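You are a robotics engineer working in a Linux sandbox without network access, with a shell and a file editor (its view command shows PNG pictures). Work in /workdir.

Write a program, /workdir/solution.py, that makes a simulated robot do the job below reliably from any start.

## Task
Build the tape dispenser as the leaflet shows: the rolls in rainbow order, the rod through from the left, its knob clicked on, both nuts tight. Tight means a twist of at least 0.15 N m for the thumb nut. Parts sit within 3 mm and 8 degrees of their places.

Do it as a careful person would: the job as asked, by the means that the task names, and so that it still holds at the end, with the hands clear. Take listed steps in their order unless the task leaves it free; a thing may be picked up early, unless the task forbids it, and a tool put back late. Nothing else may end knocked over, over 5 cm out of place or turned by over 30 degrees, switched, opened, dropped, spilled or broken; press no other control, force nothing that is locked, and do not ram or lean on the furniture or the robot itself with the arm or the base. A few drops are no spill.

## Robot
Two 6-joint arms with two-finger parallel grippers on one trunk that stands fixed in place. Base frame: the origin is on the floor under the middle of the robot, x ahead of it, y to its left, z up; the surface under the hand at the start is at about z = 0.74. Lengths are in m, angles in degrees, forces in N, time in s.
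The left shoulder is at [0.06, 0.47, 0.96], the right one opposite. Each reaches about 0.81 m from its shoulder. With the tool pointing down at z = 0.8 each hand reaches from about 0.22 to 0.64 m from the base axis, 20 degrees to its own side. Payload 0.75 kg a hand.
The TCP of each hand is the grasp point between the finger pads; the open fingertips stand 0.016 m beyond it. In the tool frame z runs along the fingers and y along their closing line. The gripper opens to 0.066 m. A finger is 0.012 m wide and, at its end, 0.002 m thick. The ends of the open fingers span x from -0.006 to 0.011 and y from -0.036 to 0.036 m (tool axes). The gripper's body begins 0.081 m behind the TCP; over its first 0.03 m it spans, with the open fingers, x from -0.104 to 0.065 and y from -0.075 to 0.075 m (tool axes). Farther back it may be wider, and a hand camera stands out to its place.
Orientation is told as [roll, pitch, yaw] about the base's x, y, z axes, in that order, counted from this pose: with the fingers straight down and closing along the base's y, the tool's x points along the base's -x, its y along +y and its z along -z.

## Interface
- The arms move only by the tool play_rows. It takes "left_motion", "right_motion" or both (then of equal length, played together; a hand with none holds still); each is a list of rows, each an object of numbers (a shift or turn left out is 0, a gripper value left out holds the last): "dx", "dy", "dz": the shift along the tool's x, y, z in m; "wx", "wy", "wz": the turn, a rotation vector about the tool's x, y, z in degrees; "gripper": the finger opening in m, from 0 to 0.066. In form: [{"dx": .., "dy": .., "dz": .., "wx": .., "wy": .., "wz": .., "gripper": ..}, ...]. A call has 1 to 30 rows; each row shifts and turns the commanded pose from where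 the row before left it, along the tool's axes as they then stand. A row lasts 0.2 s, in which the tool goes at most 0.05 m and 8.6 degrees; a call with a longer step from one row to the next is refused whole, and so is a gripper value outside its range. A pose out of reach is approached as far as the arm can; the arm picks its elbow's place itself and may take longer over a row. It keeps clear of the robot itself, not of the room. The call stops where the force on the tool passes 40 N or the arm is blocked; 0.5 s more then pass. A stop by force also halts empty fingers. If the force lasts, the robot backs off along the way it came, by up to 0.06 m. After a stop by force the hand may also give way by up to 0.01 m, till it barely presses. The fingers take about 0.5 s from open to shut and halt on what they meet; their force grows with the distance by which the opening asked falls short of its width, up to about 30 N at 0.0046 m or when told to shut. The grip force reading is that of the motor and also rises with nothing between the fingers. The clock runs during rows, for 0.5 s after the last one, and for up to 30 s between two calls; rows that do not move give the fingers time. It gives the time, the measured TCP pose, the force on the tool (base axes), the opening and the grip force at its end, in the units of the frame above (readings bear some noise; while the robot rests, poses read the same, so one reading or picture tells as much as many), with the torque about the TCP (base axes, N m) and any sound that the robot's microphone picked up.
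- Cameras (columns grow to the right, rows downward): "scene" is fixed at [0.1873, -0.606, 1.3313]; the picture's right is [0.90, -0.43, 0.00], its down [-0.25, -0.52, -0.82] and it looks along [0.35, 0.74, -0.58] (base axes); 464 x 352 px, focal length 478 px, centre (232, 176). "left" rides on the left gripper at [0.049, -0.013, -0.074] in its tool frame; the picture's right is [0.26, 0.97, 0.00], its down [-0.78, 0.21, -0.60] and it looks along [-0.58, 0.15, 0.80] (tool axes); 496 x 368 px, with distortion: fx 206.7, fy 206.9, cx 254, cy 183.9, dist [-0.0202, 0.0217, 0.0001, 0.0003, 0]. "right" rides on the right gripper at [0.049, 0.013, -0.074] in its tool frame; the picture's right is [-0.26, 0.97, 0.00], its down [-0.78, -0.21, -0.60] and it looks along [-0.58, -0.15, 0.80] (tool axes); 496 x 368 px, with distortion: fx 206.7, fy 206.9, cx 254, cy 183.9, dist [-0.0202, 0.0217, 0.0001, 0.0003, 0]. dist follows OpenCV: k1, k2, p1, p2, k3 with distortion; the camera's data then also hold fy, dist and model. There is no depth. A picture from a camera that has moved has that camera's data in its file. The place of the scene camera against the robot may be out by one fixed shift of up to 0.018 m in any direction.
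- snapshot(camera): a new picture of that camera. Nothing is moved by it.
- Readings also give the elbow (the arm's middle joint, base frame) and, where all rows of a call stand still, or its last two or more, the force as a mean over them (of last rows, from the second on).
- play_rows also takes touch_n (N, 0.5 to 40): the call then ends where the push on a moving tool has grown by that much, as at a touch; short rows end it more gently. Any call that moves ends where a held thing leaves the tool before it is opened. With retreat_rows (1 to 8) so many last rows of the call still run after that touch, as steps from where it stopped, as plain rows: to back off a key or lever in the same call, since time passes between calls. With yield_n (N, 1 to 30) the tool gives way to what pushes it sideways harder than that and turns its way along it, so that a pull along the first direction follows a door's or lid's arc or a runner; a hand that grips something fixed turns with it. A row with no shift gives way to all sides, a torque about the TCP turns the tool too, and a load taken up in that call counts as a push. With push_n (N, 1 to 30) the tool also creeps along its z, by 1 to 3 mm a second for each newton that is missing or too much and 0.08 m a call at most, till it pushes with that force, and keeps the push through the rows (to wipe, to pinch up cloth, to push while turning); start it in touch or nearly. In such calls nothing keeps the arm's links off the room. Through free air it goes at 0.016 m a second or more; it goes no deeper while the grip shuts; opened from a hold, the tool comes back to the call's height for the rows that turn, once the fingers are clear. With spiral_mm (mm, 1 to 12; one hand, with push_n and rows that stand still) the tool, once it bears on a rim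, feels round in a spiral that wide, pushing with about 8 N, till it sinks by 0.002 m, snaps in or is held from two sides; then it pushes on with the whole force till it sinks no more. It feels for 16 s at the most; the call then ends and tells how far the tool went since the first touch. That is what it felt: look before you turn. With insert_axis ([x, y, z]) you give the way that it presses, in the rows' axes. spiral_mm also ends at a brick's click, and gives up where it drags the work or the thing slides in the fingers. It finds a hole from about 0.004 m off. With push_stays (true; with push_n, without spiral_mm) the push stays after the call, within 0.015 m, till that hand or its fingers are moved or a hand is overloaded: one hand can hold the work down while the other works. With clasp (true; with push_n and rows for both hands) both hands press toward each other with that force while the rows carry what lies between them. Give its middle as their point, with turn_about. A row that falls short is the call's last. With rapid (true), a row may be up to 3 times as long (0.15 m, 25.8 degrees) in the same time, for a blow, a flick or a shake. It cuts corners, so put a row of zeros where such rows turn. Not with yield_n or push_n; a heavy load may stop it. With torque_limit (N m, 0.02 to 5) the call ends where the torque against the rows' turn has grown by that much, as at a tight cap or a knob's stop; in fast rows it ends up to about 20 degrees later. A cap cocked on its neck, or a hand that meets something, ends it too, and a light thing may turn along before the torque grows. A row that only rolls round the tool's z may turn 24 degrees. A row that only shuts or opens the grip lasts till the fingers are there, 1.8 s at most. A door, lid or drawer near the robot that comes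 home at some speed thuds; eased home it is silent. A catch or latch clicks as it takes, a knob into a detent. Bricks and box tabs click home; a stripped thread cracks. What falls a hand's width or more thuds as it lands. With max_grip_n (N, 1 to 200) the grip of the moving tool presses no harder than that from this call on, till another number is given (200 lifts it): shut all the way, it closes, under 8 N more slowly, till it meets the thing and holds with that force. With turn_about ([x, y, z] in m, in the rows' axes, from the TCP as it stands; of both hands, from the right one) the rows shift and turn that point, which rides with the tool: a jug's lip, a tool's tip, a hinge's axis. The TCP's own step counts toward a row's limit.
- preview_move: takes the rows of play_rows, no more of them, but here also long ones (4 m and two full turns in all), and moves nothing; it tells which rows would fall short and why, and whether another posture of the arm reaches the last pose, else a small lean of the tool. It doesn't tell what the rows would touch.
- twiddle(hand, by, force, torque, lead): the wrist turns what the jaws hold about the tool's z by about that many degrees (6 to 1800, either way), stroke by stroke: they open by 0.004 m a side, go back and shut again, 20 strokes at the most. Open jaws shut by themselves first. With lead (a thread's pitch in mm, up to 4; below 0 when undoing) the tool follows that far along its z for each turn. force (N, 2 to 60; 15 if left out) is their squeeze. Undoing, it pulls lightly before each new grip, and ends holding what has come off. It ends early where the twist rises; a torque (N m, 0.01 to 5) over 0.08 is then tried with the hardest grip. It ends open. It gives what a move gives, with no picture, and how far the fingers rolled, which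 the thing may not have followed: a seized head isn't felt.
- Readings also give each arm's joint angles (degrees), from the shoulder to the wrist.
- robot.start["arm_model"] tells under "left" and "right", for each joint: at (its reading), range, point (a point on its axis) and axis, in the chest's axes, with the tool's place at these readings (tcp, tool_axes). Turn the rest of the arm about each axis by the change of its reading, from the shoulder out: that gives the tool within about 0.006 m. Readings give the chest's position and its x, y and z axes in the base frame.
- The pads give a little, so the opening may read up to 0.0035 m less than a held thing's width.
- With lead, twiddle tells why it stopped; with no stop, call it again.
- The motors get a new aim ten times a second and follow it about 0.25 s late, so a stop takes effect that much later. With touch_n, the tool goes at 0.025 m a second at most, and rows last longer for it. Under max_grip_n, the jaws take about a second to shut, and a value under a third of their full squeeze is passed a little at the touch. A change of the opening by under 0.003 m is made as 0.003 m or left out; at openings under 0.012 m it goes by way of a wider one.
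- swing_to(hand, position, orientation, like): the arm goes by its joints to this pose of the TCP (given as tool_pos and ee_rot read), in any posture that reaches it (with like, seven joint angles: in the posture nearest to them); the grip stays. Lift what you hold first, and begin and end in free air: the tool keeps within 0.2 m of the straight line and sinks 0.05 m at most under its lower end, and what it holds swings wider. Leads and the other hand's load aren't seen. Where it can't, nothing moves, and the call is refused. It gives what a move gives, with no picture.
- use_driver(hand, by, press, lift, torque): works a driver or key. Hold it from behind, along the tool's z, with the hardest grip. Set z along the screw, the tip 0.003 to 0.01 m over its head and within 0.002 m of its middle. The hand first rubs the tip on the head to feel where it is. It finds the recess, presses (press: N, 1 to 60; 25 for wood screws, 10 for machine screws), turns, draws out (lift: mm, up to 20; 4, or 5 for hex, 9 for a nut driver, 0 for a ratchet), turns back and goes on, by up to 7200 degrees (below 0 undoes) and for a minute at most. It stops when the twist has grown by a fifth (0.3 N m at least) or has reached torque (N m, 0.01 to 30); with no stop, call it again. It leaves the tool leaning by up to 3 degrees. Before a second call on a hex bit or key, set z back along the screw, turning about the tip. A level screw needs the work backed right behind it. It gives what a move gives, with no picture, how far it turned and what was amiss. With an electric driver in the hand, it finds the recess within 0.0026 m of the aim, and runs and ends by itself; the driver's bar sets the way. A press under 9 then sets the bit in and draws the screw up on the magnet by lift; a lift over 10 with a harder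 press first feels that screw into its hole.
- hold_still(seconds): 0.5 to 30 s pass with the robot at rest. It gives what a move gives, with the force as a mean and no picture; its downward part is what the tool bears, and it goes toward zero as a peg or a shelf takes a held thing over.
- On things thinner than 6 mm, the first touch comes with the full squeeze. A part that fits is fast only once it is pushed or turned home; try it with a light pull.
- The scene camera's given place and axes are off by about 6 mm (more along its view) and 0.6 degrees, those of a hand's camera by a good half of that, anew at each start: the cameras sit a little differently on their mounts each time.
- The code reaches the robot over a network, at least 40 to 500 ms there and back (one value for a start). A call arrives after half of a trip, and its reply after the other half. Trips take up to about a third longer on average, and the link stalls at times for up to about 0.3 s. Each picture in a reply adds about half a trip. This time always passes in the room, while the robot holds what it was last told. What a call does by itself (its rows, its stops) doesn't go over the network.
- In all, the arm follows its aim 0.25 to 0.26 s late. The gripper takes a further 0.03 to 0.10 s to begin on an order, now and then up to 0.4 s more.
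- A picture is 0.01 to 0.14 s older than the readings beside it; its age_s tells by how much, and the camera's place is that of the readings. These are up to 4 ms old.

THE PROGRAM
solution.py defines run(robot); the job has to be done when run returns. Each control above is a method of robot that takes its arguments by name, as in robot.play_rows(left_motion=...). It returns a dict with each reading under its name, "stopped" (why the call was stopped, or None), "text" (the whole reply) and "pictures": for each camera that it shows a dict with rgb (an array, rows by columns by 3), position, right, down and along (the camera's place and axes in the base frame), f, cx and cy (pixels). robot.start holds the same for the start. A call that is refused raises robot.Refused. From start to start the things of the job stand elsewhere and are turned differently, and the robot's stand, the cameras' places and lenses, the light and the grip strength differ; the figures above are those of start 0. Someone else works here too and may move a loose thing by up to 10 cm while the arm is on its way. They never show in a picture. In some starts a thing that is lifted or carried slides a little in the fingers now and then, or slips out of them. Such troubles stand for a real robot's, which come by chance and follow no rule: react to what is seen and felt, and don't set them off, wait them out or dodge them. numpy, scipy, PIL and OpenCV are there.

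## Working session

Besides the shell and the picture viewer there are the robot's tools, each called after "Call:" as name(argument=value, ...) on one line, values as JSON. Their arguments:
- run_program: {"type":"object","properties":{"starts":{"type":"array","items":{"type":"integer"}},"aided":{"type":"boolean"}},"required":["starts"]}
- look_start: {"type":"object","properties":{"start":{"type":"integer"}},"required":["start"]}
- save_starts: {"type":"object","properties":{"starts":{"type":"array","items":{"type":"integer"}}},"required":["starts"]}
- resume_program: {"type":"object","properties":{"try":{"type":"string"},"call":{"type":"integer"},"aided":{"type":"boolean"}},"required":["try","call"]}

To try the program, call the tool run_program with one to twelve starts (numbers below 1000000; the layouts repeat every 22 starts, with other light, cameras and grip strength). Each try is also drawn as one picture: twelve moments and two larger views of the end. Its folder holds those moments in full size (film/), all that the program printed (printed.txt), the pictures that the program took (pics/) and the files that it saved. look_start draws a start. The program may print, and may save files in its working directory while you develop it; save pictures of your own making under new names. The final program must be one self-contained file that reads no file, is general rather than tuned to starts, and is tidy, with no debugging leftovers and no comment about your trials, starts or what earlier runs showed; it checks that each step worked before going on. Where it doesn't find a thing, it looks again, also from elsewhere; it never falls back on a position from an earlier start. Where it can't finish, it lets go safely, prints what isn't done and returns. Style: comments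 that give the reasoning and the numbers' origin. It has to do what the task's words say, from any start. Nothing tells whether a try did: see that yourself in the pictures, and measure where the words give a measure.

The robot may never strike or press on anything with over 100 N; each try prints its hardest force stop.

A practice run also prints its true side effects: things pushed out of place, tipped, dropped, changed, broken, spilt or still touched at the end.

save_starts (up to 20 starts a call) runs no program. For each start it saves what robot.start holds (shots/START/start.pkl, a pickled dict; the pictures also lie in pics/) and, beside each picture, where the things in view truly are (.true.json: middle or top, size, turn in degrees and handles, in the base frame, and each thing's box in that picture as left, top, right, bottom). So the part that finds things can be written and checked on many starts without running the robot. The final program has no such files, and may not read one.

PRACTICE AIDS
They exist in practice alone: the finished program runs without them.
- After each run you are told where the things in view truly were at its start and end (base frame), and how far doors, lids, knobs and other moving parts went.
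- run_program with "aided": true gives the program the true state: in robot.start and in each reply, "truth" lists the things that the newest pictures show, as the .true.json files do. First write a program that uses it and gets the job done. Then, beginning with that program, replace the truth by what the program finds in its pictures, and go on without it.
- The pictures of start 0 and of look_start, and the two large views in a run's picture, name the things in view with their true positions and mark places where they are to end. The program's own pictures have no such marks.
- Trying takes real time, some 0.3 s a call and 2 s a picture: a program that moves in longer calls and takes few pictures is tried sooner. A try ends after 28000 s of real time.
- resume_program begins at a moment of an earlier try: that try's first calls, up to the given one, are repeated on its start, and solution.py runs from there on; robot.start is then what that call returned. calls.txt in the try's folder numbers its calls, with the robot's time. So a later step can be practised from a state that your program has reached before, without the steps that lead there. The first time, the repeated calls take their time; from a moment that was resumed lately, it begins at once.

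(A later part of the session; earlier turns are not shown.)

```bash
cd /workdir && cat src/50_motion* src/55_handle*
```

```text
# ---------------------------------------------------------------------------- motion

# A joint that is made to move at all stops about this far from where it should.
SCATTER = np.array([0.06, 0.18, 0.16, 0.11, 0.13, 0.15])
BLOCKED = 18.0  # N upward; friction alone reads half of this
EMPTY = 0.3 * MM  # shut jaws read less than this
STIFFNESS = np.array([2.2, 3.0, 3.5, 1.7, 1.7, 0.5])  # N m for each degree that a command leads its joint
LONGEST_ROW = spread(48, 8.4)[[0, 3]]
ROW_GRAIN = spread(0.1, 0.01)  # the robot rounds each row to this


class Rig:
    """Moves the arms to where they are really meant to be, in spite of their friction and sag."""

    def __init__(self, robot):
        self.robot = robot
        self.world = World(robot.start)
        self.arms = self.world.arms
        self.sounds = ""

    def call(self, name, **arguments):
        reply = getattr(self.robot, name)(**arguments)
        for arm in self.arms:
            arm.update(reply)
        self.sounds += str(reply.get("heard") or "")
        if reply["stopped"]:  # this resets the commands of both arms, even of one that stood still
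            for arm in self.arms:
                arm.lose_step()
        return reply

    def swing(self, arm, joints):
        """Go by the robot's own planner. Rows count from the commanded pose, which is known from here on."""
        command = arm.forward(joints + arm.lag(joints)[0])
        turned = Rotation.from_matrix((command @ TOOL_DOWN)[:3, :3]).as_euler("xyz", degrees=True)
        with suppress(self.robot.Refused):
            reply = self.call("swing_to", hand=arm.name, position=command[:3, 3].tolist(), orientation=turned.tolist(),
                              like=np.insert(joints, 2, 0).tolist())
            if not reply["stopped"]:
                arm.command, arm.in_step = command, True

    def snapshot(self, arm):
        picture = Picture(self.robot.snapshot(camera=arm.name)["pictures"][arm.name], arm, self.arms)
        trace_picture(self, picture)
        return picture

    def play(self, commands, width=None, free=False, **options):
        """Send joint commands, one a row, to one arm or both. Only a move through free air may fall short."""
        count = max(len(joints) for joints in commands.values())
        poses = np.stack([np.r_[[arm.command], arm.forward(joints[np.minimum(np.arange(count), len(joints) - 1)])]
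                          for arm, joints in commands.items()], 1)
        stops = []
        for here, there in zip(poses, poses[1:]):
            parts = int(max((norm(twist_of(move).reshape(2, 3)) / LONGEST_ROW).max() for move in inv(here) @ there)) + 1
            stops.extend(zip(*(blend(a, b, np.linspace(0, 1, parts + 1)[1:]) for a, b in zip(here, there))))
        for first in range(0, len(stops), 30):
            motions = {}
            for k, arm in enumerate(commands):
                rows = motions[arm.name + "_motion"] = []
                for stop in stops[first:first + 30]:
                    step = np.rint(twist_of(inv(arm.command) @ stop[k]) / ROW_GRAIN) * ROW_GRAIN
                    rows.append(dict(zip(("dx", "dy", "dz", "wx", "wy", "wz"), (step / spread(1000, 1)).round(4).tolist())))
                    arm.command = arm.command @ screw(step)
                if width is not None:
                    rows[0]["gripper"] = float(width)
            reply = self.call("play_rows", **motions, **options)
            short = "out of reach" in reply["text"]
            for arm in commands if short else ():
                arm.lose_step()
            if reply["stopped"] or short:
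                break
        if "the held thing left" in reply["text"]:
            self.call("hold_still", seconds=1.5)  # gentle jaws take that long to shut
        for arm in self.arms:
            thing = self.world.load(arm)
            if thing and arm.width < EMPTY:
                self.world.forget(thing)
                raise Trouble(f"the {thing.name} has left the fingers")
        if short and not free:
            raise Trouble("a hand cannot get to where it is needed")
        return reply

    def lead(self, arm, path):
        """Commands that make the joints follow a path: each is pulled ahead the way it has to go."""
        sag, friction = arm.lag(arm.joints)
        pull = np.clip((arm.inverse(arm.command) - arm.joints - sag) / friction, -0.5, 0.5)
        commands, passed = [], arm.joints
        for joints in path:
            going = np.abs(joints - passed) > 0.015
            pull = np.where(going, np.sign(joints - passed), pull)
            passed = np.where(going, joints, passed)
            sag, friction = arm.lag(joints)
            commands.append(joints + sag + pull * friction)
        return np.array(commands)

    def follow(self, arm, path, free=False, **options):
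        """Follow joints that are a row apart. What a move through free air falls short trims the sag."""
        before = arm.joints
        reply = self.play({arm: self.lead(arm, path)}, free=free, **options)
        if free and arm.in_step:
            arm.trim = arm.trim + 0.12 * np.clip(path[-1] - arm.joints, -0.4, 0.4) * (np.abs(path[-1] - before) > 0.5)
        return reply

    def pace(self, arm, path, speed):
        """Joints a row apart along a dense path, at up to this speed (mm a second) and easing out."""
        poses = arm.forward(path)
        lengths = np.maximum(norm(np.diff(poses[:, :3, 3], axis=0)) / MM, 4.5 * angle_between(poses[:-1], poses[1:]))
        lengths = np.r_[0, np.cumsum(lengths + 1e-6)]
        shares = np.linspace(0, 1, int(1.25 * lengths[-1] / (0.2 * speed)) + 3)[1:]
        marks = lengths[-1] * np.r_[0.6 * shares + 0.4 * np.sin(shares * np.pi / 2) ** 2, 1]
        return np.stack([np.interp(marks, lengths, joint) for joint in path.T], -1)

    def go(self, arm, path, speed, **options):
        return self.follow(arm, self.pace(arm, path, speed), **options)

    def glide(self, arm, stops, speed, **options):
        """Go straight to a tool pose, or from each of a stack of them to the next."""
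        stops = [arm.pose, *np.reshape(stops, (-1, 4, 4))]
        poses = np.vstack([blend(a, b, np.linspace(0, 1, 30)) for a, b in zip(stops, stops[1:])])
        return self.go(arm, arm.joints_for(poses), speed, **options)

    def press(self, forces, poses=None):
        """Let hands bear on what they hold with these forces; they are to stay where they are, or in the given poses."""
        commands = {}
        for arm, force in forces.items():
            joints = arm.joints_for(poses[arm]) if poses else arm.joints
            sag, friction = arm.lag(joints)
            lead = arm.levers(joints, TIPS) @ force / STIFFNESS
            commands[arm] = np.linspace(arm.inverse(arm.command), joints + sag + lead + np.clip(lead, -friction, friction), 5)[1:]
        return self.play(commands)

    def grip(self, arm, width, **options):
        return self.call("play_rows", **{arm.name + "_motion": [{"gripper": float(width)}]}, **options)

    def settle(self, arm, goal, frame, limits, rounds=7):
        """Bring a frame that rides on the tool within limits (a twist in its axes) of where the goal puts it.

        Each joint that is moved adds its scatter, so only those are moved that pay their way. Steps are
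        kept small, as a nearly straight wrist would ask for huge ones.
        """
        choices = np.array(list(itertools.product((0, 1), repeat=6)))[1:]
        for _ in range(rounds):
            back = inv(arm.pose @ frame)
            miss = twist_of(back @ goal @ frame) / limits
            if np.abs(miss).max() < 1:
                return True
            if arm.force[2] > BLOCKED:
                break
            slopes = np.array([twist_of(back @ pose @ frame) for pose in arm.pose_at(arm.joints + 0.01 * np.eye(6))])
            slopes = slopes.T / 0.01 / limits[:, None] * choices[:, None]
            steps = dot(inv(np.swapaxes(slopes, 1, 2) @ slopes + np.eye(6) / 9), (miss @ slopes)[:, None])
            steps /= np.maximum(np.abs(steps).max(1, keepdims=True) / 4, 1)
            expected = norm(dot(slopes, steps[:, None]) - miss) ** 2 + ((slopes * SCATTER) ** 2).sum((1, 2))
            self.follow(arm, arm.joints + np.outer((0.5, 1, 1), steps[expected.argmin()]))
        return False
# ---------------------------------------------------------------------------- looking, taking and putting

# Where the left hand looks from, 0.18 m up; the right one mirrors it. Each is x, y, the lean away
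# from the shoulder, the lean sideways and the roll. The varied wrist postures tell the joints' errors apart.
SURVEY = [(0.55, 0.1, 20, 0, -135), (0.4, 0.1, 40, 0, -135), (0.3, 0.1, -15, 0, -45), (0.3, 0.3, 20, -25, -45),
          (0.4, 0.3, -15, -25, 0), (0.5, 0.3, -15, 25, 90), (0.5, 0.4, 0, 0, 90), (0.55, 0.0, 40, 0, 135),
          (0.55, 0.2, 20, 25, 135), (0.4, 0.2, 40, 25, 135)]


def raised(tool, millimetres):
    """A tool pose raised without the jaws brushing against what lies between them."""
    return shift((Z - tool[2, 1] * tool[:3, 1]) / max(1 - tool[2, 1] ** 2, 0.6) * millimetres * MM) @ tool


def above(tool):
    """A tool pose raised till the fingertips clear everything of the kit."""
    return mm(z=max(15, 58 - ((tool @ TIPS)[2, 3] - TABLE) / MM)) @ raised(tool, 20)


class Worker(Rig):
    """What is done alike for all parts."""

    def __init__(self, robot):
        super().__init__(robot)
        self.planner = Planner(self.world)
        self.surveys = 0

    def travel(self, arm, goal, ask=True):
        """Go round everything to a tool pose; the other arm is asked to make way if it is free."""
        rival = self.planner.other(arm)
        for attempt in range(8):
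            path = self.planner.route(arm, goal)
            crowded = self.planner.room(arm, arm.joints_for(goal[None]), arm.width, self.world.things,
                                        rival.solids(rival.joints, rival.width)).min() < 1
            if (path is None or crowded) and ask and not self.world.load(rival):
                try:
                    self.park(rival, ask=False)
                except Trouble:  # this arm is in its way
                    self.park(arm, ask=False)
                    self.park(rival, ask=False)
                path = self.planner.route(arm, goal)
            if path is None:
                raise Trouble(f"the {arm.name} hand finds no clear way")
            if not self.go(arm, path, 50 if attempt else 100 if self.world.load(arm) else 150, free=True)["stopped"]:
                if not arm.in_step or np.abs(path[-1] - arm.joints).max() > 1:
                    self.swing(arm, path[-1])
                return
            if arm.joints[2] > 48:  # only a stretched arm mistakes its friction for a collision
                break
        raise Trouble(f"the {arm.name} arm is stopped on its way")

    def park(self, arm, ask=True):
        if np.abs(arm.joints - PARK).max() > 4:
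            self.travel(arm, arm.pose_at(PARK), ask)

    def survey(self):
        """Look over the table with the free hands, each time from a little elsewhere, and take stock."""
        left, pictures = self.arms[0], []
        for arm in self.arms:
            if not self.surveys:
                self.swing(arm, PARK)
            self.park(arm)
        for arm in itertools.filterfalse(self.world.load, self.arms):
            self.grip(arm, WIDE)
            for x, y, lean, side, roll in SURVEY:
                bearing = np.degrees(np.arctan2(y - left.shoulder[1], x - left.shoulder[0]))
                tool = (shift((x, y - 0.015 * (self.surveys % 3), TABLE + 0.18)) @ turn(Z, bearing) @ turn(Y, -lean)
                        @ turn(X, side) @ TOOL_DOWN @ turn(Z, roll * (1 - 0.3 * (self.surveys % 2))))
                self.go(arm, np.linspace(arm.joints, left.inverse(tool), 60), 170, free=True)
                pictures.append(self.snapshot(arm))
            self.go(arm, np.linspace(arm.joints, PARK, 60), 170, free=True)
        if not self.world.things:
            self.world.tie(pictures)
        Search(self.world, pictures).take_stock()
        self.surveys += 1

    def look(self, arms, *things):
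        """Measure where some things are, with the cameras as they stand."""
        things, pictures = [thing for thing in things if thing], [self.snapshot(arm) for arm in arms]
        for thing in things:
            if Search(self.world, pictures).track(thing) is False:
                raise Trouble(f"the {thing.name} is not seen where it was expected")
        trace_look(self, pictures, things)

    def watch(self, arm, targets, tools, across):
        """Bring the other hand to where it sees the target points, clear of this one here and in the given poses.

        Returns the hands whose cameras can be used.
        """
        observer = self.planner.other(arm)
        if self.world.load(observer):
            return [arm]
        rival = [solid for joints in (arm.joints, *map(arm.joints_for, tools)) for solid in arm.solids(joints, arm.width)]
        own = unit(targets.mean(0) - (arm.pose @ arm.mount)[:3, 3])
        for view in self.planner.viewpoints(observer, targets, rival, own, across)[:5]:
            path = self.planner.route(observer, view)
            if path is not None and not self.go(observer, path, 150, free=True)["stopped"]:
                return self.arms
        self.park(observer, ask=False)
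        return [arm]

    def take(self, arm, thing, tool, width):
        """Close a hand on a thing, with a look from just above it first."""
        grasp = inv(thing.pose) @ tool
        self.travel(arm, above(tool))
        for _ in range(3):
            self.look([arm], thing.parent, thing)
            tools, planned = combine(thing.pose, SYMMETRY[thing.kind], grasp), tool
            tool = tools[angle_between(tools, tool).argmin()]
            if norm(tool[:3, 3] - planned[:3, 3]) < 6 * MM:
                break
            self.glide(arm, above(tool), 60)
        self.descend(arm, thing, tool, width)
        self.close(arm, thing, tool, width)

    def descend(self, arm, thing, tool, width):
        """Bring the jaws round a thing; they are lined up just before they pass its top."""
        top = carry(thing.pose, thing.shape.hulls[0].corners)[:, 2].max()
        gate = raised(tool, np.clip((top - (tool @ TIPS)[2, 3]) / MM + 8, 8, 20))
        self.glide(arm, gate, 60, width=width + PLAY)
        self.settle(arm, gate, TIPS, spread((2, 1.5, 3), 2))
        self.glide(arm, tool, 30)
        self.settle(arm, tool, TIPS, spread((1.2, 0.8, 1.2), 1.2))

    def close(self, arm, thing, tool, width):
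        # The jaws draw the thing to their middle and square it up; along them it stays as it lay.
        miss = twist_of(inv(arm.pose @ TIPS) @ tool @ TIPS)
        self.grip(arm, 0, max_grip_n=12 if thing.kind == "roll" and width > 30 * MM else 200)  # more makes a roll oval
        trace("   grip", thing.name, f1(miss / spread(1, 1)), "width %.1f of %.0f" % (arm.width / MM, width / MM))
        if not max(width - 5 * MM, EMPTY) < arm.width < width + 3 * MM:
            self.let_go(arm, width + PLAY)
            raise Trouble(f"the jaws did not close on the {thing.name} as they should")
        local = TIPS @ screw(miss * (1, 0, 1, 0, 1, 0)) @ inv(tool @ TIPS) @ thing.pose
        faces = local[:3, int(thing.kind == "bar")]
        if abs(faces[1]) > 0.8:
            local = TIPS @ screw(np.r_[0, 0, 0, np.arcsin(np.cross(faces, Y)) * np.sign(faces[1])]) @ inv(TIPS) @ local
        self.world.set(thing, arm.pose @ local, ANYHOW / 50, arm)

    def let_go(self, arm, width):
        """Open just enough to be free, rise, and only then open wide."""
        self.grip(arm, width)
        self.glide(arm, [raised(arm.pose, 20), above(arm.pose)], 50, free=True)
        self.grip(arm, WIDE)

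    def release(self, thing, seat, eyes):
        """Let go of a thing in its seat, and see where it has come to rest."""
        arm = thing.parent
        self.world.set(thing, seat.pose, ANYHOW / 50, seat.carrier)
        self.let_go(arm, arm.width + 6 * MM)
        neighbours = [other for other in self.world.all("roll") if 0 < norm(other.pose[:3, 3] - thing.pose[:3, 3]) < 30 * MM]
        self.look(eyes, seat.carrier, thing, *neighbours)
        trace("   rests", thing.name, f1(tw(inv(seat.pose) @ thing.pose)))

    def present(self, thing, seat, offset, spots, across=0 * X):
        """Carry a thing to an offset from its seat, and see some spots there from two sides. Returns the hands that see."""
        arm = thing.parent
        cost, _, turned = self.planner.setting(thing, [seat])
        if cost >= UNABLE:
            raise Trouble(f"the {thing.name} cannot be put in place as it is held")
        self.world.set(thing, thing.pose @ turned, ANYHOW / 50, arm)
        self.travel(arm, seat.pose @ offset @ inv(thing.local))
        onward = blend(arm.pose, seat.pose @ inv(thing.local), np.linspace(1, 0, 6 if thing.kind == "rod" else 2, False))
        eyes = self.watch(arm, carry(seat.pose, np.array(spots) * MM), onward, seat.pose[:3, :3] @ across)
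        if not arm.in_step:
            self.swing(arm, arm.joints)
        self.look(eyes, seat.carrier, thing)
        return eyes

    def move(self, thing, stops, speed=40.0):
        self.glide(thing.parent, stops @ inv(thing.local), speed)

    def line_up(self, thing, pose, point, limits):
        self.settle(thing.parent, pose @ inv(thing.local), thing.local @ point, limits)

    def feed(self, thing, seat, before, way, point, limits, eyes, yields=False, tries=12):
        """Bring a point of a held thing from a pose before an opening a way (mm) into it; both count from the seat.

        A move scatters by about as much as the parts have play, and the forces are lost in the arm's
        friction. So it tries gently, tells from the way gone whether it is in, and else backs off and
        tries again. yields says that the carrier or the grip may give instead, which only a look shows.
        """
        ahead, aim, origin = unit(way), EYE, seat.pose[:3, 3]
        aside = unit(np.cross(ahead, self.world.random.normal(size=3)))

        def gone():
            return (inv(seat.pose) @ thing.pose @ point - before @ point)[:3, 3] / MM

        for attempt in range(tries):
            # A short run-up has the joints' friction acting the way it will in the push.
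            self.move(thing, seat.pose @ shift(np.outer((-5 * MM, 0)[attempt == 0:], ahead)) @ aim @ before)
            if attempt % 3 == 0:
                self.look(eyes, seat.carrier, thing)
            if norm(gone()) > 9 or norm(seat.pose[:3, 3] - origin) > 15 * MM:
                break
            self.line_up(thing, seat.pose @ aim @ before, point, limits)
            trace("   feed", attempt, "aim", f1(aim[:3, 3] / MM), "start", f1(gone()))
            if norm(np.cross(gone(), ahead)) > 3.5:
                aim = EYE
                continue
            self.move(thing, shift(seat.pose[:3, :3] @ (way - gone() @ ahead * ahead) * MM) @ thing.pose, 12)
            if yields:
                self.look(eyes, seat.carrier, thing)
            trace("      gone", f1(gone()), f1(thing.parent.force))
            if (way - gone()) @ ahead < 3.3 and norm(way - gone()) < 7 and skew(thing.kind, thing.pose, seat.pose @ before) < 8:
                return True
            # The pictures may be out by as much as the play, too, so later tries spiral outward by the golden angle.
            aside = turn(ahead, 137.5)[:3, :3] @ aside
            aim = shift(aside * 1.3 * limits[:3].min() * np.sqrt(attempt))
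        return False
```

```bash
cd /workdir && cat src/60_job*
```

```text
# ---------------------------------------------------------------------------- the job

ROUNDS = 24
NUT = 24 * MM
STROKE = np.linspace(-160, 130, 16)  # of the last joint, with some way left for the final twist
SINKING = 1.1  # so far (mm) a nut goes down in a stroke
# How far (mm) the rod is from home as its tip meets each plate.
MEETINGS = np.subtract(SLOTS, (4.5, 2, 2, 2, 2, 2, 4.5)) - SEATS["rod", "base"][0, 0, 3] / MM - ROD_TIP
ORDER = ["roll", "divider", "end plate", "rod", "knob", "bar", "nut"]  # as in the leaflet


class Job(Worker):
    """The steps of the leaflet."""

    def __init__(self, robot):
        super().__init__(robot)
        self.base = self.world.kit[0]
        self.station = None
        self.errand = None  # the part last taken, and where it was to go
        self.troubles = Trouble, robot.Refused, ValueError, IndexError  # the last two where a fit is left without data

    def place_base(self):
        """Slide the base to where both hands can work on it, held by the web between two pockets."""
        grasps = GRASPS["base"]
        if len(self.world.all("rod", "knob")) < 2:
            raise Trouble("the rod or its knob is nowhere to be seen")
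        for _ in range(6):
            way = Station(self.planner).best_way(self.station)
            self.station = way[-1]
            if Seat(None, self.station).has(self.base, 16, 8):
                return
            # A grip is good for as far along the way as its arm can follow.
            options = []
            for arm, grasp in itertools.product(self.arms, grasps.poses):
                tools = way[::3] @ grasp
                costs = self.planner.price(arm, tools, grasps.widths[0] + PLAY, lean_cost(tools), but=[self.base])
                costs[1:] += UNABLE * (np.abs(np.diff(arm.joints_for(tools), axis=0)).max(1) > 60)
                count = np.cumprod(costs < 16).sum()
                if count > 3:
                    options.append((costs[:count].max() - count, arm, grasp, way[:3 * count - 2]))
            if not options:
                raise Trouble("no hand can slide the base")
            _, arm, grasp, leg = min(options, key=lambda option: option[0])
            trace("slide", arm.name, len(leg), len(way))
            self.park(self.planner.other(arm))
            self.take(arm, self.base, self.base.pose @ grasp, grasps.widths[0])
            self.go(arm, np.vstack([arm.joints, arm.joints_for(leg @ inv(self.base.local))]), 50)
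            self.line_up(self.base, leg[-1], EYE, spread(4, 3))
            level = shift(np.r_[self.base.pose[:2, 3], TABLE]) @ turn(Z, np.degrees(np.arctan2(*self.base.pose[1::-1, 0])))
            self.release(self.base, Seat(None, level), [arm])
        raise Trouble("the base does not get to its place")

    def lay(self, thing, seat):
        """Put a thing down on the table."""
        up = inv(seat.pose) @ mm(z=50) @ seat.pose
        eyes = self.present(thing, seat, up, [(0, 0, 0), up[:3, 3] / MM])
        self.move(thing, mm(z=8) @ seat.pose)
        self.line_up(thing, mm(z=8) @ seat.pose, EYE, spread(1.5, 2))
        self.move(thing, seat.pose, 15)
        self.release(thing, seat, eyes)

    def seat_roll(self, roll, seat):
        """A roll sinks 5 mm into its pocket, which is 2 mm wider than it."""
        eyes = self.present(roll, seat, mm(z=48), [(0, 0, -15), (0, 0, 20), (0, 0, 48)], X)
        point, limits = mm(z=-18), spread((0.6, 1.5, 2), (20, 2, 1.5))
        self.line_up(roll, seat.pose @ mm(z=48), point, 3 * limits)
        if self.feed(roll, seat, mm(z=9), -9 * Z, point, limits, eyes, yields=True):
            self.release(roll, seat, eyes)

    @staticmethod
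    def low_side(thing, seat, axis, tilt):
        """Which end (+1 or -1 along an axis) of a tilted part is to go in first.

        If the arm reaches that far, it is the end away from the shoulder, as the arm drifts that way
        when it meets something. After a mishap the other end has its turn.
        """
        arm, sides = thing.parent, np.array([1, -1])
        costs = posture_cost(arm.joints_for(seat.pose @ turn(np.cross(Z, axis), sides * tilt) @ inv(thing.local)))
        outward = sides * (seat.pose[:3, :3] @ axis @ unit(seat.pose[:3, 3] - arm.shoulder))
        return sides[np.argmin(costs - 1.5 * outward * (-2) ** (thing.mishaps % 2))]

    def seat_plate(self, plate, seat):
        """A slot is 11 mm deep and has 0.8 mm of play both ways, so one corner goes in first and then finds the slot's end."""
        side = self.low_side(plate, seat, Y, 9)
        corner = mm(0, 25 * side, PLATE_FOOT)

        def dipped(depth, inset=4, tilt=9):
            return mm(0, -inset * side, 11 - depth) @ corner @ turn(X, -side * tilt) @ inv(corner)

        eyes = self.present(plate, seat, dipped(-52), [(0, -22, -15), (0, 22, -15), (0, -15, 40), (0, 15, 40)], X)
        limits = spread((0.4, 1.5, 1.2), (2, 1.5, 0.7))
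        self.move(plate, seat.pose @ dipped(-40))
        self.line_up(plate, seat.pose @ dipped(-40), corner, 3 * limits)
        for _ in range(4):
            if not self.feed(plate, seat, dipped(-2.5), -9 * Z, corner, limits, eyes):
                return
            self.move(plate, seat.pose @ [dipped(5, -1), dipped(5.5, -1, 1), dipped(7, -0.5, 0)], 15)
            trace("   plate", f1(tw(inv(seat.pose) @ plate.pose)))
            self.look(eyes, seat.carrier, plate)
            trace("   plate", f1(tw(inv(seat.pose) @ plate.pose)))
            if (inv(seat.pose) @ plate.pose @ mm(0, -25 * side, PLATE_FOOT))[2, 3] < (PLATE_FOOT + 9) * MM:
                return self.release(plate, seat, eyes)

    def seat_rod(self, rod, seat):
        """The holes leave the rod 0.9 mm all round. It is held till it lies balanced in them, and pushed the rest of the way.

        A hand that sinks levers the tip up, out of sight, and with it the plates. So the head is carried high and the tip aimed low.
        """
        eyes = self.present(rod, seat, mm(RUN_UP["rod"]), [(-84, 0, 0), (-105, 0, 0), (-150, 0, 0), (-70, -45, -15)])
        tip, limits = mm(ROD_TIP), spread((2, 0.6, 0.6), (20, 0.5, 0.5))
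        for meeting in MEETINGS[:7 if rod.mishaps % 2 else 5]:  # if pushing has failed, it is held all the way
            if not any(self.feed(rod, seat, mm(meeting - 3, 0, -low) @ tip @ turn(Y, 1) @ inv(tip), 13 * X, tip, limits, eyes, True, 2)
                       for low in (0.5, 2, 0, 3)):
                return
        self.release(rod, Seat(self.base, seat.local @ mm((inv(seat.pose) @ rod.pose)[0, 3] / MM, 0, -0.9)), eyes)
        arm = min(self.arms, key=lambda arm: self.planner.nudging(arm, rod, seat.pose).min())
        self.push_home(arm, rod)
        self.back_off(arm)
        for thing in self.world.all("rod", "roll", *PLATES):
            thing.fast = True

    def push_home(self, arm, rod):
        """Push the rod by its head with shut fingertips, one plate at a time, and leave them there."""
        home, other = Seat(self.base, SEATS["rod", "base"][0] @ mm(z=-0.9)), self.planner.other(arm)

        def reached():
            return (inv(home.pose) @ rod.pose)[0, 3] / MM

        costs = self.planner.nudging(arm, rod, home.pose, other.solids(other.joints, other.width) if self.world.load(other) else ())
        if costs.min() >= UNABLE:
            raise Trouble("no hand can get behind the rod")
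        nudge = NUDGES[costs.argmin()]
        self.grip(arm, 0)
        self.travel(arm, home.pose @ mm(reached() - 15) @ nudge)
        spots = carry(home.pose, mm((reached() - 91, -84, -40), (0, 0, -45), (0, 0, -15))[:, :3, 3])
        eyes = self.watch(arm, spots, [home.pose @ nudge], home.pose[:3, 0])
        self.look(eyes, self.base, rod)
        self.settle(arm, home.pose @ mm(reached() - 6) @ nudge, TIPS, spread(1.5, 3))
        for stop in [meeting + 8 for meeting in MEETINGS if meeting + 5 > reached()] + [1]:
            self.glide(arm, home.pose @ mm(stop) @ nudge, 15)
            pushed = (inv(home.pose) @ arm.pose @ inv(nudge) @ mm(-ROD_TIP))[0, 3] / MM + ROD_TIP
            self.world.set(rod, home.pose @ mm(min(pushed, 0)), ANYHOW / 50, self.base)
            self.look(eyes, self.base, rod)
            trace("   pushed to %.1f of %.1f, seen" % (pushed, stop), f1(tw(inv(home.pose) @ rod.pose)), f1(arm.force))
            if reached() < stop - 5:
                self.back_off(arm)
                raise Trouble("the rod does not slide through")

    def back_off(self, arm):
        self.glide(arm, shift(-12 * MM * self.base.pose[:3, 0]) @ arm.pose, 30, free=True)
        self.glide(arm, above(arm.pose), 50, free=True)
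        self.grip(arm, WIDE)

    def seat_knob(self, knob, seat):
        """The rod's tip stands 12 mm out of the last plate. The other hand backs its head against the push."""
        arm, backer = knob.parent, self.planner.other(knob.parent)
        self.present(knob, seat, mm(RUN_UP["knob"]), [(-3, 0, 0), (32, 0, 0), (-20, -45, -15)])
        self.push_home(backer, self.world.all("rod")[0])
        try:
            self.sounds = ""
            self.feed(knob, seat, mm(15, 0, -0.9), -10 * X, mm(-10), spread((2, 0.5, 0.5), (20, 1, 1)), self.arms, tries=4)
            knob.fast = self.squeeze(arm, backer)
        finally:
            self.back_off(backer)
        if knob.fast:
            self.release(knob, seat, [arm])

    def squeeze(self, pusher, backer):
        """Press the knob and the rod together, harder step by step, and tell whether it has clicked.

        It takes 9 N as the joints are asked for it, and the grip slides from 15 N on. Pressing makes the hands
        climb, with the rod and the plates, so they bear down as well.
        """
        axis, clicked = self.base.pose[:3, 0], False
        pushes = {pusher: -axis, backer: axis}
        homes = {arm: arm.pose for arm in pushes}
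        trims = {arm: 0 * Z for arm in pushes}
        for newtons in range(3, 15, 2):
            drifts = {arm: (arm.pose @ TIPS - homes[arm] @ TIPS)[:3, 3] for arm in pushes}
            closed = np.mean([drifts[arm] @ push for arm, push in pushes.items()])
            for arm, drift in drifts.items():
                trims[arm] -= 0.7 * (drift - drift @ axis * axis)
            reply = self.press({arm: newtons * (push - 0.25 * Z) for arm, push in pushes.items()},
                               {arm: shift(trims[arm] + closed * push) @ homes[arm] for arm, push in pushes.items()})
            trace("   squeeze", newtons, *(f1(self.base.pose[:3, :3].T @ v) for arm in pushes for v in (arm.force, (arm.pose - homes[arm])[:3, 3] / MM)))
            clicked = "snap" in self.sounds or "click" in self.sounds
            if clicked or reply["stopped"]:
                break
        for newtons in (4, 0):
            self.press({arm: -newtons * Z for arm in pushes})
        return clicked

    def seat_bar(self, bar, seat):
        """The holes leave the studs 0.7 mm all round, so they are found one after the other, with the bar tilted."""
        side = self.low_side(bar, seat, X, 4.5)
        first, second = mm(side * np.flip(STUDS), 0, -6)

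        def dipped(depth):  # the second hole stands 11 mm higher
            return mm(z=STUD_TOP - COLLAR_TOP - depth) @ first @ turn(Y, 4.5 * side) @ inv(first)

        eyes = self.present(bar, seat, dipped(-14), [(x, 0, 20) for x in STUDS])
        limits = spread((0.45, 0.45, 1.2), (2, 0.6, 0.4))
        if (self.feed(bar, seat, dipped(-2.5), -8.5 * Z, first, limits, eyes, yields=True)
                and self.feed(bar, seat, dipped(8.5), -8.5 * Z, second, limits, eyes, yields=True)):
            self.move(bar, seat.pose @ mm(z=(12, 1)), 15)
            self.release(bar, seat, eyes)

    def seat_nut(self, nut, seat):
        """A nut meets its stud 14 mm above its seat, and slides on till the thread takes, 6 mm above it."""
        eyes = self.present(nut, seat, mm(z=28), [(0, 0, 0), (0, 0, 6), (0, 0, 28)])
        if self.feed(nut, seat, mm(z=16.5), -9.5 * Z, mm(z=-7.5), spread((0.4, 0.4, 1.2), (1, 1, 30)), eyes):
            self.world.all("bar")[0].fast = True
            self.release(nut, Seat(self.base, seat.local @ mm(z=6)), eyes)

    def put(self, thing, seat):
        """Each way of fitting lets go only if it has worked."""
        fit = {"roll": self.seat_roll, "divider": self.seat_plate, "end plate": self.seat_plate, "rod": self.seat_rod,
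               "knob": self.seat_knob, "bar": self.seat_bar, "nut": self.seat_nut}[thing.kind] if seat.carrier else self.lay
        fit(thing, seat)
        if thing.parent in self.arms:
            raise Trouble(f"the {thing.name} does not go home")

    def clear_beam(self):
        """Draw the base away from the robot by the bar, if it has come too near for the nuts to be turned."""
        lack = NEAREST_STUD - (self.base.pose @ SEATS["nut", "base"])[:, 0, 3].min()
        for bar in self.world.all("bar") * int(lack > 0):
            arm, (costs, tools) = min(self.planner.takes(bar).items(), key=lambda take: take[1][0].min())
            self.take(arm, bar, tools[costs.argmin()], GRASPS["bar"].widths[costs.argmin()])
            away = shift((lack + 0.01) * X)
            self.move(bar, away @ bar.pose, 20)
            self.world.set(self.base, away @ self.base.pose, ON_TABLE)
            self.release(bar, Seat(self.base, SEATS["bar", "base"][0]), [arm])

    def tighten(self, nut, seat):
        """Run a nut down with strokes of the last joint, whose axis is brought onto the nut's."""
        def tools(arm):
            joints = np.tile(arm.joints_for(shift(nut.pose[:3, 3]) @ mm(z=FINGERTIP) @ TOOL_DOWN), (len(STROKE), 1))
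            joints[:, 5] = arm.side * STROKE
            return arm.pose_at(joints)

        self.clear_beam()
        arm = min(self.arms, key=lambda arm: self.planner.price(arm, tools(arm), NUT + PLAY, but=[nut]).mean()
                  + self.world.random.uniform(0, 2 * nut.mishaps))
        self.errand = nut, seat
        self.park(self.planner.other(arm))
        self.travel(arm, above(tools(arm)[0]))
        self.look([arm], self.base, nut)
        height = (inv(seat.pose) @ nut.pose)[2, 3] / MM
        self.descend(arm, nut, tools(arm)[0], NUT)
        for _ in range(14):
            self.settle(arm, tools(arm)[0], mm(z=FINGERTIP), spread((0.8, 0.8, 1.2), (0.8, 0.8, 10)))
            if norm((arm.pose @ TIPS - tools(arm)[0] @ TIPS)[:3, 3]) > 2.2 * MM:  # the jaws' edges would flip it away
                self.glide(arm, mm(z=(8, 0)) @ tools(arm)[0], 30)
                continue
            self.grip(arm, 0, max_grip_n=200)
            if arm.width < NUT - 4 * MM:
                break
            trace("   stroke", f1(tw(inv(seat.pose) @ nut.pose)[:3]), "hand", f1(tw(inv(tools(arm)[0]) @ arm.pose)), "%.1f" % (arm.width / MM))
            held = shift((inv(arm.pose) @ nut.pose)[:3, 3] * (1, 0, 1))
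            self.press({arm: -5 * Z})
            seated = self.twist(arm, STROKE[-1], 8 if height > 1.5 else 4, torque_limit=0.2)
            if seated:
                self.press({arm: -12 * Z})
                # Weak jaws may slide before the limit is reached; up to 0.17 N m of their reading is the wrist's friction.
                nut.fast = (self.twist(arm, min(arm.side * arm.joints[5] + 35, HIGHEST[5]), 1.5, torque_limit=0.35)
                            or arm.torque[2] > 0.33)
            self.press({arm: 0 * Z})
            # The base is light, so it has followed the hand.
            height = 0 if seated else max(height - SINKING, 0)
            self.world.set(self.base, shift((arm.pose @ held - seat.pose)[:3, 3] * (1, 1, 0)) @ self.base.pose, ON_TABLE / 4)
            self.world.set(nut, seat.pose @ mm(z=height), ANYHOW / 50, self.base)
            if seated:
                break
            self.grip(arm, NUT + PLAY)
            self.twist(arm, STROKE[0], 8)
            self.look([arm], nut)
        self.let_go(arm, arm.width + 6 * MM)
        self.look([arm], self.base, nut)
        trace("   nut", f1(tw(inv(seat.pose) @ nut.pose)[:3]))
        nut.fast = nut.fast and seat.has(nut, 2.8, 15)
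        if not nut.fast:
            raise Trouble("a nut is not tight yet")

    def twist(self, arm, end, step, **options):
        """Roll the last joint to an angle, counted clockwise, by a step a row. Tells whether the torque stopped it."""
        degrees = end - arm.side * arm.joints[5]
        rolls = np.linspace(0, degrees, int(abs(degrees) / step) + 2)[1:]
        reply = self.play({arm: arm.inverse(arm.command) + np.outer(rolls, arm.side * np.eye(6)[5])}, **options)
        trace("      twist %.0f" % degrees, "q6 %.0f" % arm.joints[5], reply[arm.name + "_wrist_torque"], f1(arm.force))
        return "torque" in str(reply["stopped"])

    def open_seats(self, kind):
        """The seats on the base that still lack their part of this kind, and the parts that are not in place."""
        seats, things = [], self.world.all(kind)
        for number, local in enumerate(SEATS[kind, "base"]):
            seat = Seat(self.base, local)
            there = [thing for thing in things if thing.parent is self.base and thing.number in (None, number)
                     and (seat.has(thing, 13, 30) if thing.fast or kind == "nut" else seat.has(thing) and kind not in RUN_UP)]
            if there:
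                things.remove(there[0])
            else:
                seats.append(seat)
        return seats, things

    def fetch(self, kind, seats, things):
        """Bring one part to its seat, or at least to where it can be taken better."""
        if not things:
            raise Trouble(f"a {kind} is nowhere to be seen")
        things = [thing for thing in things if self.base.shape.hulls[0].distance(
            (inv(self.base.pose) @ thing.pose)[:3, 3] * (1, 1, 0)) < 10 * MM] or things  # what lies on the base is in the way
        if kind == "roll":
            # A roll whose pocket holds another one has to wait for that to go.
            free = [roll for roll in things if not any(
                Seat(self.base, SEATS[kind, "base"][roll.number]).has(other, 15, 181) for other in things if other is not roll)]
            thing = min(free or things, key=lambda roll: min(take[0].min() for take in self.planner.takes(roll).values()))
            seat = Seat(self.base, SEATS[kind, "base"][thing.number])
        else:
            thing, seat = self.planner.pairing(things, seats)
        for _ in range(4):
            cost, arm, tool, width, place = self.planner.transfer(thing, seat)
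            trace("fetch", thing.name, arm.name, "%.1f" % cost, "lean %.0f" % tilt_of(tool), "to", place.carrier and place.carrier.name, f1(place.local[:3, 3] / MM))
            if cost >= UNABLE:
                raise Trouble(f"no hand can take the {thing.name}")
            self.errand = thing, place
            self.take(arm, thing, tool, width)
            self.withdraw(arm, 15)
            if place is None:
                self.shed(thing)
                raise Trouble(f"the {thing.name} had to be laid out anew")
            self.put(thing, place)
            if place is seat:
                return

    def step(self):
        """Do the first thing that is not done. False if there is none."""
        for seat, nut in itertools.product(SEATS["nut", "base"], self.world.all("nut")):
            if not nut.fast and Seat(self.base, seat).has(nut, 13, 30):
                self.tighten(nut, Seat(self.base, seat))
                return True
        for kind in ORDER:
            seats, things = self.open_seats(kind)
            if seats:
                self.fetch(kind, seats, things)
                return True
        return False

    def withdraw(self, arm, farther=0):
        """Take a hand out of the work, with the part that it holds, by the way it came."""
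        thing = self.world.load(arm)

        def engaged():
            """The way (mm) that the rod or the knob has to go to be clear of the base, or 0."""
            offset = (inv(self.base.pose @ SEATS[thing.kind, "base"][0]) @ thing.pose)[:3, 3] / MM
            return (RUN_UP[thing.kind] - offset[0]) * (norm(offset[1:]) < 15 and -0.2 < offset[0] / RUN_UP[thing.kind] < 0.93)

        stuck = thing is self.base
        if thing and thing.kind in RUN_UP and engaged():
            self.glide(arm, shift(engaged() * MM * self.base.pose[:3, 0]) @ arm.pose, 20, free=True)
            stuck = abs(engaged()) > 22
        if stuck:
            self.world.forget(thing)
            self.let_go(arm, arm.width + 6 * MM)
        if farther or arm.pose[2, 3] < TABLE + 0.085:
            self.glide(arm, mm(z=farther) @ above(arm.pose), 40, free=True)

    def unload(self, thing, attempt):
        """Get rid of a part that is still held after some trouble: in its place, else where it can be taken anew."""
        if attempt > 3:
            return self.shed(thing)
        if attempt == 2:
            self.survey()
        places = [self.errand[1]] if attempt < 3 else self.planner.stopovers(thing)
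        places = [place for place in places if place and place.carrier in (None, *self.world.things)]
        cost, place, _ = self.planner.setting(thing, places) if places else (UNABLE, None, None)
        return self.put(thing, place) if cost < UNABLE else self.unload(thing, attempt + 1)

    def shed(self, thing):
        """Lower a part onto the bare mat as it hangs in the hand, without needing to see it."""
        arm, hanging = thing.parent, thing.pose.copy()
        hanging[:3, 3] = 0
        hanging[2, 3] = -carry(hanging, thing.shape.inset(0))[:, 2].min()
        for margin in (0.04, 0.02, 0.005):
            tools = self.planner.free_spots(thing, hanging, np.arange(0, 360, 45), margin) @ inv(thing.local)
            costs = self.planner.price(arm, tools, WIDE, 20 * norm(tools[:, :2, 3] - (0.4, 0)))
            if costs.min(initial=UNABLE) < UNABLE:
                self.travel(arm, mm(z=50) @ tools[costs.argmin()])
                self.glide(arm, tools[costs.argmin()], 20)
                self.world.forget(thing)
                return self.let_go(arm, WIDE)
        raise Trouble(f"there is no room to put the {thing.name} down")

    def build(self):
        """Work through the leaflet. After any trouble, and at the end, everything is looked over anew."""
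        attempt = 0
        for _ in range(ROUNDS):
            try:
                for arm in sorted(self.arms, key=lambda arm: bool(self.world.load(arm))):
                    self.withdraw(arm)
                    if self.world.load(self.planner.other(arm)):
                        with suppress(Trouble):
                            self.park(arm)
                for thing in filter(None, map(self.world.load, self.arms)):
                    attempt += 1
                    self.unload(thing, attempt)
                attempt = 0
                self.survey()
                trace_state(self, "survey")
                if self.base not in self.world.things:
                    raise Trouble("the base is nowhere to be seen")
                if not any(thing.parent is self.base for thing in self.world.things):
                    self.place_base()
                if not self.step():
                    return
                for _ in KIT * 2:
                    trace_state(self, "")
                    if not self.step():
                        break
            except self.troubles as trouble:
                print("Looking again:", trouble)
                trace_trouble(self, trouble)
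                if self.errand:
                    self.errand[0].mishaps += 1

    def leave(self):
        """Put down what is still held, take the hands away, and tell what is not done."""
        for arm in self.arms:
            with suppress(*self.troubles):
                self.withdraw(arm)
                if self.world.load(arm):
                    self.shed(self.world.load(arm))
                self.park(arm)
        undone = [f"{len(seats)} x {kind} not in place" for kind in ORDER for seats in self.open_seats(kind)[:1] if seats]
        undone += ["a nut not tight" for thing in self.world.kit if thing.kind == "nut" and not thing.fast]
        print("Not done: " + ", ".join(undone) if undone else "The dispenser is built.")


def run(robot):
    job = Job(robot)
    job.build()
    job.leave()
```

```bash
cd /workdir && ./ov 023 | cut -c1-170; cat dev/lib.py | head -150
```

```text
47: #562 rod does not go home; #628 rod does not go home; #806 base NS; #819 base NS; #856 base NS; #936 base NS; 
48: #607 rod does not go home; #1164 done t=2289
49: #859 nut is not tight yet; #966 base NS; #1012 done t=2196
50: #206 right hand finds no clear way; #207 right hand finds no clear way; #312 yellow roll does not go home; #951 jaws did not close on the nut as they should; #1173 do
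52: #608 knob does not go home; #859 nut is nowhere to be seen; #1091 done t=2257
54: #543 rod does not slide through; #796 bar NS; #801 bar NS; #864 bar NS; #870 bar NS; #930 jaws did not close on the bar as they should; 
58: #959 done t=2041
59: #174 violet roll NS; #181 violet roll NS; #211 violet roll NS; #218 violet roll NS; #762 bar NS; #770 bar NS; 
60: #476 divider has left the fingers; #550 hand cannot get to where it is needed; #1039 nut has left the fingers; #1297 done t=2870
61: #184 red roll NS; #186 red roll NS; #1037 done t=2216
62: #896 done t=1904
64: #934 done t=1905
"""Loads src/*.py into one namespace for offline work."""
import os
os.environ['OPENBLAS_NUM_THREADS']='1'
import glob,pickle,time,sys
JOB=None
def trace(*a): print(*(['#%d'%JOB.robot.n] if JOB else []),*a)
def trace_picture(rig,p):
    p.i=rig.robot.n; os.makedirs('looks',exist_ok=True); cv2.imwrite(f'looks/{p.i}.png',p.rgb[:,:,::-1])
def trace_move(arm,before,path,commands,pull):
    with open('moves.pkl','ab') as f: pickle.dump((arm.name,before,path,commands,pull,arm.joints),f)
for _f in sorted(glob.glob('/workdir/src/*.py')): exec(compile(open(_f).read(),_f,'exec'))
np.set_printoptions(suppress=True,linewidth=200,precision=2,floatmode='fixed',sign=' ')
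def load(run):
    s=int(run.split('start')[1]); start=pickle.load(open(f'/workdir/shots/{s}/start.pkl','rb'))
    W=World(start); P=[]
    for n,d in start['pictures'].items(): p=W.picture(n,d); p.i=0; P.append(p)
    for i,l in enumerate(pickle.load(open(f'/workdir/runs/{run}/log.pkl','rb'))):
        if l['name']=='snapshot':
            for a in W.arms: a.update(l['last'])
            for n,d in l['r']['pictures'].items(): p=W.picture(n,d); p.i=i+1; P.append(p)
    return W,P
KIND={'dispenser base':'base','plate holder':'plate rack','tape holder':'roll rack','rod rest':'rest','spotted tape roll':'roll','divider':'divider','end plate':'end plate','dispenser rod':'rod','rod knob':'knob','tear bar':'bar','thumb nut':'nut'}
def draw(W,p,things=None,s=3,box=None,robot=False,gam=0.75):
    p.aim(p.jitter); things=W.things if things is None else things
    im=((p.rgb[:,:,::-1]/255)**gam*255).astype('u1')
    x0,y0,x1,y1=box or (0,0,496,368)
    im=cv2.warpAffine(im,np.array([[s,0,-s*x0+(s-1)/2],[0,s,-s*y0+(s-1)/2]],float),(int((x1-x0)*s),int((y1-y0)*s)),flags=cv2.INTER_CUBIC)
    def pts(P,c,r=1):
        for u in (p.project(P)-(x0,y0))*s+(s-1)/2:
            if abs(u).max()<4000: cv2.circle(im,tuple(np.round(u*16).astype(int)),int(r*16),c,-1,cv2.LINE_AA,4)
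    if things:
        for r,P,t in W.visible(p,things): pts(P,(0,0,255),1 if s>1.6 else .5)
    if robot:
        for sh,pose in p.robot_solids():
            for h in sh.hulls: pts(carry(pose,h.points),(0,255,0),1.5)
    cv2.putText(im,str(getattr(p,'i','')),(5,20),0,0.7,(0,255,255),2)
    return im
def around(W,p,c,half,s,things=None,**k):
    p.aim(p.jitter); u=np.round(p.project(np.array(c))).astype(int); return draw(W,p,things,s,(u[0]-half,u[1]-half,u[0]+half,u[1]+half),**k)
def montage(ims,n,f):
    ims=list(ims)
    while len(ims)%n: ims.append(ims[0]*0)
    cv2.imwrite(f,np.vstack([np.hstack(ims[i:i+n]) for i in range(0,len(ims),n)]))
def tw(M): return twist_of(M)/spread(1,1)
def calib(W):
    for a in W.arms: print(a.name,a.offsets,'mount',tw(a.mount@inv(a.read_mount)),'root',tw(shift(-a.shoulder)@a.root@shift(a.shoulder)))
def best_views(W,P,thing,n,local=(0,0,0),key=None):
    """pictures in which a local point of a thing is nearest and not hidden by the fingers"""
    c=carry(thing.pose,np.array([local])*MM)[0]; out=[]
    for p in P:
        p.aim(p.jitter); u=p.project(c)
        if p.inside(u,15) and not p.cover(p.robot_solids(),4)[int(u[1]),int(u[0])]: out.append((norm(p.pose[:3,3]-c)/p.focal[0],p))
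    out.sort(key=lambda x:x[0]); return c,[p for d,p in out[:n]]
def zoomed(W,p,c,half_mm,size=330,**k):
    p.aim(p.jitter); d=(c-p.pose[:3,3])@p.pose[:3,2]; h=half_mm*MM/d*p.focal[0]; u=p.project(np.array(c))
    return cv2.resize(draw(W,p,k.pop('things',None),size/2/h,(u[0]-h,u[1]-h,u[0]+h,u[1]+h),**k),(size,size))
def calls(run):
    out=[]
    with open(f'/workdir/runs/{run}/log.pkl','rb') as f:
        while True:
            try: out.append(pickle.load(f))
            except Exception: return out
def jac(arm,q):
    M=arm.forward(q); D=arm.forward(q+.01*np.eye(6))
    return np.c_[D[:,:3,3]-M[:3,3],Rotation.from_matrix(D[:,:3,:3]@M[:3,:3].T).as_rotvec()].T/(.01*DEG)
def plan_view(W,tag='',s=2,extra=()):
    h=W.clutter.heights; im=cv2.applyColorMap(np.clip(h,0,255).astype('u1'),cv2.COLORMAP_JET); im[h==0]=30
    im=cv2.resize(im[::-1,::-1],None,fx=s,fy=s,interpolation=cv2.INTER_NEAREST)
    col=dict(red=(0,0,255),orange=(0,140,255),yellow=(0,255,255),green=(0,200,0),blue=(255,120,0),violet=(255,0,170))
    for sh,pose,c in [(t.shape,t.pose,col.get(t.name.split()[0],(220,220,220))) for t in W.things]+list(extra):
        for hull in sh.hulls:
            u=(GRID[-1,-1]-carry(pose,hull.corners)[:,:2])[:,::-1]/CELL*s+s/2
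            cv2.polylines(im,[cv2.convexHull((u*16).astype('i4'))],True,c,1,cv2.LINE_AA,4)
    cv2.putText(im,tag,(5,im.shape[0]-8),0,0.5,(255,255,255),1); return im
def trace_try(thing,pose,share,count):
    if os.environ.get('V'): print("   try", thing.name, pose[:3, 3] / MM, "%.2f" % share, count, tw(inv(pose) @ thing.pose))
def f1(v): return '['+' '.join('%.1f'%x for x in np.ravel(v))+']'
SEEN=[]
def trace_track(S,thing,pose,share,count):
    d=tw(inv(pose)@thing.pose)
    SEEN.append('%s %.2f/%d d%.1f,%.1f'%(thing.name[:7],share,count,norm(d[:3]),skew(thing.kind,pose,thing.pose)))
    if share<.6 or share>1 and len(S.pictures)>4: trace('   LOW',thing.name,'%.2f/%d'%(share,count),f1(d))
    if share<.6 and len(S.pictures)<5: dump_look(S.world,S.pictures,[thing],'low')
def light(p):
    import copy
    p=copy.copy(p)
    for k in('features','edge_distance','hidden','glare'): p.__dict__.pop(k,None)
    return p
def dump_look(W,pictures,things,tag='look'):
    os.makedirs('looks',exist_ok=True); P=[light(p) for p in pictures]
    for p in P: p.rgb=None
    c=W.clutter; W.clutter=None
    pickle.dump((W,P,things),open(f'looks/{tag}{pictures[-1].i:04d}.pkl','wb')); W.clutter=c
def trace_look(job,pictures,things):
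    trace('   see',''.join(p.arm.name[0] for p in pictures),' | '.join(SEEN)); SEEN.clear(); dump_look(job.world,pictures,things)
def get_look(run,n):
    d=sorted(glob.glob(f'/workdir/runs/*{run}'))[-1]; W,P,T=pickle.load(open(sorted(glob.glob(f'{d}/looks/*{int(n):04d}.pkl'))[0],'rb'))
    for p in P: p.rgb=cv2.imread(f'{d}/looks/{p.i}.png')[:,:,::-1].copy()
    return W,P,T
def state(run,n=-1):
    d=sorted(glob.glob(f'/workdir/runs/*{run}'))[-1]; F=sorted(glob.glob(d+'/state*.pkl'))
    return pickle.load(open(F[n] if n<0 else f'{d}/state{n:04d}.pkl','rb'))
def why(job,arm,q,width,but=(),rival=None):
    """what limits the room of a hand at these joints"""
    P=job.planner; S=arm.solids(q[None],width); out={}
    for t in job.world.things:
        if t not in but and t.parent not in job.arms: out[t.name]=min(out.get(t.name,99),gaps(S[:2],[(t.shape,t.pose)],.03)[0]/MM,gaps(S[2:],[(t.shape,t.pose)],.03)[0]/MM/2.5)
    out['beam']=min(gaps(S[:2],[(BEAM,EYE)],.03)[0]/MM,gaps(S[2:],[(BEAM,EYE)],.03)[0]/MM/2.5)
    o=P.other(arm); out['rival']=(gaps(S,rival or o.solids(o.joints,o.width),.06)[0]/MM-15)/3
    for nm,G in(('fingers',S[:2]),('body',S[2:])):
        p=np.hstack([carry(M,h.points) for s,M in G for h in s.hulls])[0]; out['clutter '+nm]=(p[:,2]-job.world.clutter.height(p)).min()/MM
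    out['table']=(p[:,2].min()-TABLE)/MM*.4
    return f1(q)+' '+', '.join('%s %.1f'%kv for kv in out.items() if kv[1]<9.9)
Thing.mishaps=0; Thing.hue=None; Thing.fast=False; Arm.in_step=True
def truly(L,n,name,near=None):
    """true centres (mm, base frame), yaw and tilt of the things of this name at call n"""
    T=L[n]['r'].get('truth',[]); b=next(t for k in range(n,-1,-1) for t in L[k]['r'].get('truth',[]) if t['name']=='dispenser base')
    B=shift(np.r_[b['centre'][:2],TABLE])@turn(Z,b['yaw'])
    out=[np.r_[(inv(B)@shift(t['centre']))[:3,3]/MM,(t['yaw']-b['yaw']+90)%180-90,t['tilt']] for t in T if name in t['name']]
    return min(out,key=lambda x:norm(x[:3]-near),default=np.zeros(5)) if near else out
def story(run,a,b,name,arm='left',at=None):
    """true place (base axes) of the named thing nearest to a hand, beside the hand's estimated tips, call by call"""
    L=calls(run); A=(get_look(run,at)[0] if at else state(run)).arms[arm=='right']
    for n in range(a,b):
        r=L[n]['r']
        if 'left_tool_pos' not in r or arm+'_motion' not in L[n]['k']: continue
        A.update(r); b_=next(t for k in range(n,-1,-1) for t in L[k]['r'].get('truth',[]) if t['name']=='dispenser base')
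        B=shift(np.r_[b_['centre'][:2],TABLE])@turn(Z,b_['yaw']); M=inv(B)@A.pose@TIPS
        print(n,f1(truly(L,n,name,tuple(M[:3,3]/MM))),'tips',f1(M[:3,3]/MM),'z',M[:2,2],'w %.1f'%(A.width/MM),f1(A.force),'base',f1(np.array(b_['centre'][:2])/MM),b_['yaw'])
def pictures_of(run,W,a,b):
    """the pictures that a try took between two calls"""
    run=sorted(glob.glob(f'/workdir/runs/*{run}'))[-1].split('/')[-1]; L=calls(run); P=[]; keep=[(x.read_pose,x.joints,x.width) for x in W.arms]
    for n in range(a,b):
        if L[n]['name']=='snapshot':
            arm=W.arms[L[n]['k']['camera']=='right']; r=next(L[k]['r'] for k in range(n,0,-1) if 'left_tool_pos' in L[k]['r'])
            for x in W.arms: x.update(r)
            D=dict(L[0]['r']['pictures'][arm.name]); M=arm.read_pose@arm.read_mount
            D.update(rgb=cv2.imread(f'/workdir/runs/{run}/looks/{n}.png')[:,:,::-1].copy(),position=M[:3,3],right=M[:3,0],down=M[:3,1],along=M[:3,2]); p=Picture(D,arm,W.arms); p.i=n; P.append(p)
    for x,k in zip(W.arms,keep): x.read_pose,x.joints,x.width=k
    return P
def explain(W,t,n=4):
    """the best-reaching tool poses on a thing, and what is in their way"""
    class J: pass
    J.world=W; J.arms=W.arms; J.planner=Planner(W)
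    for a in W.arms:
        tools,num,c=holds(t.kind,t.pose); q=a.joints_for(tools); w=GRASPS[t.kind].widths[num]+PLAY
        full=J.planner.price(a,tools,w,c,but=[t]); pc=posture_cost(q)+c
        for k in np.argsort(full+pc)[:n]: print(a.name[0],'grasp',num[k],'w%.0f tilt %.0f'%(w[k]/MM-9,tilt_of(tools[k])),'cost %.1f/%.1f'%(full[k],pc[k]),why(J,a,q[k],w[k],[t],[(BEAM,mm(-900))]))
def commands(run,name):
    """for each call that moves this arm: (call, commanded joints at its end, joints read, force, stopped)"""
```

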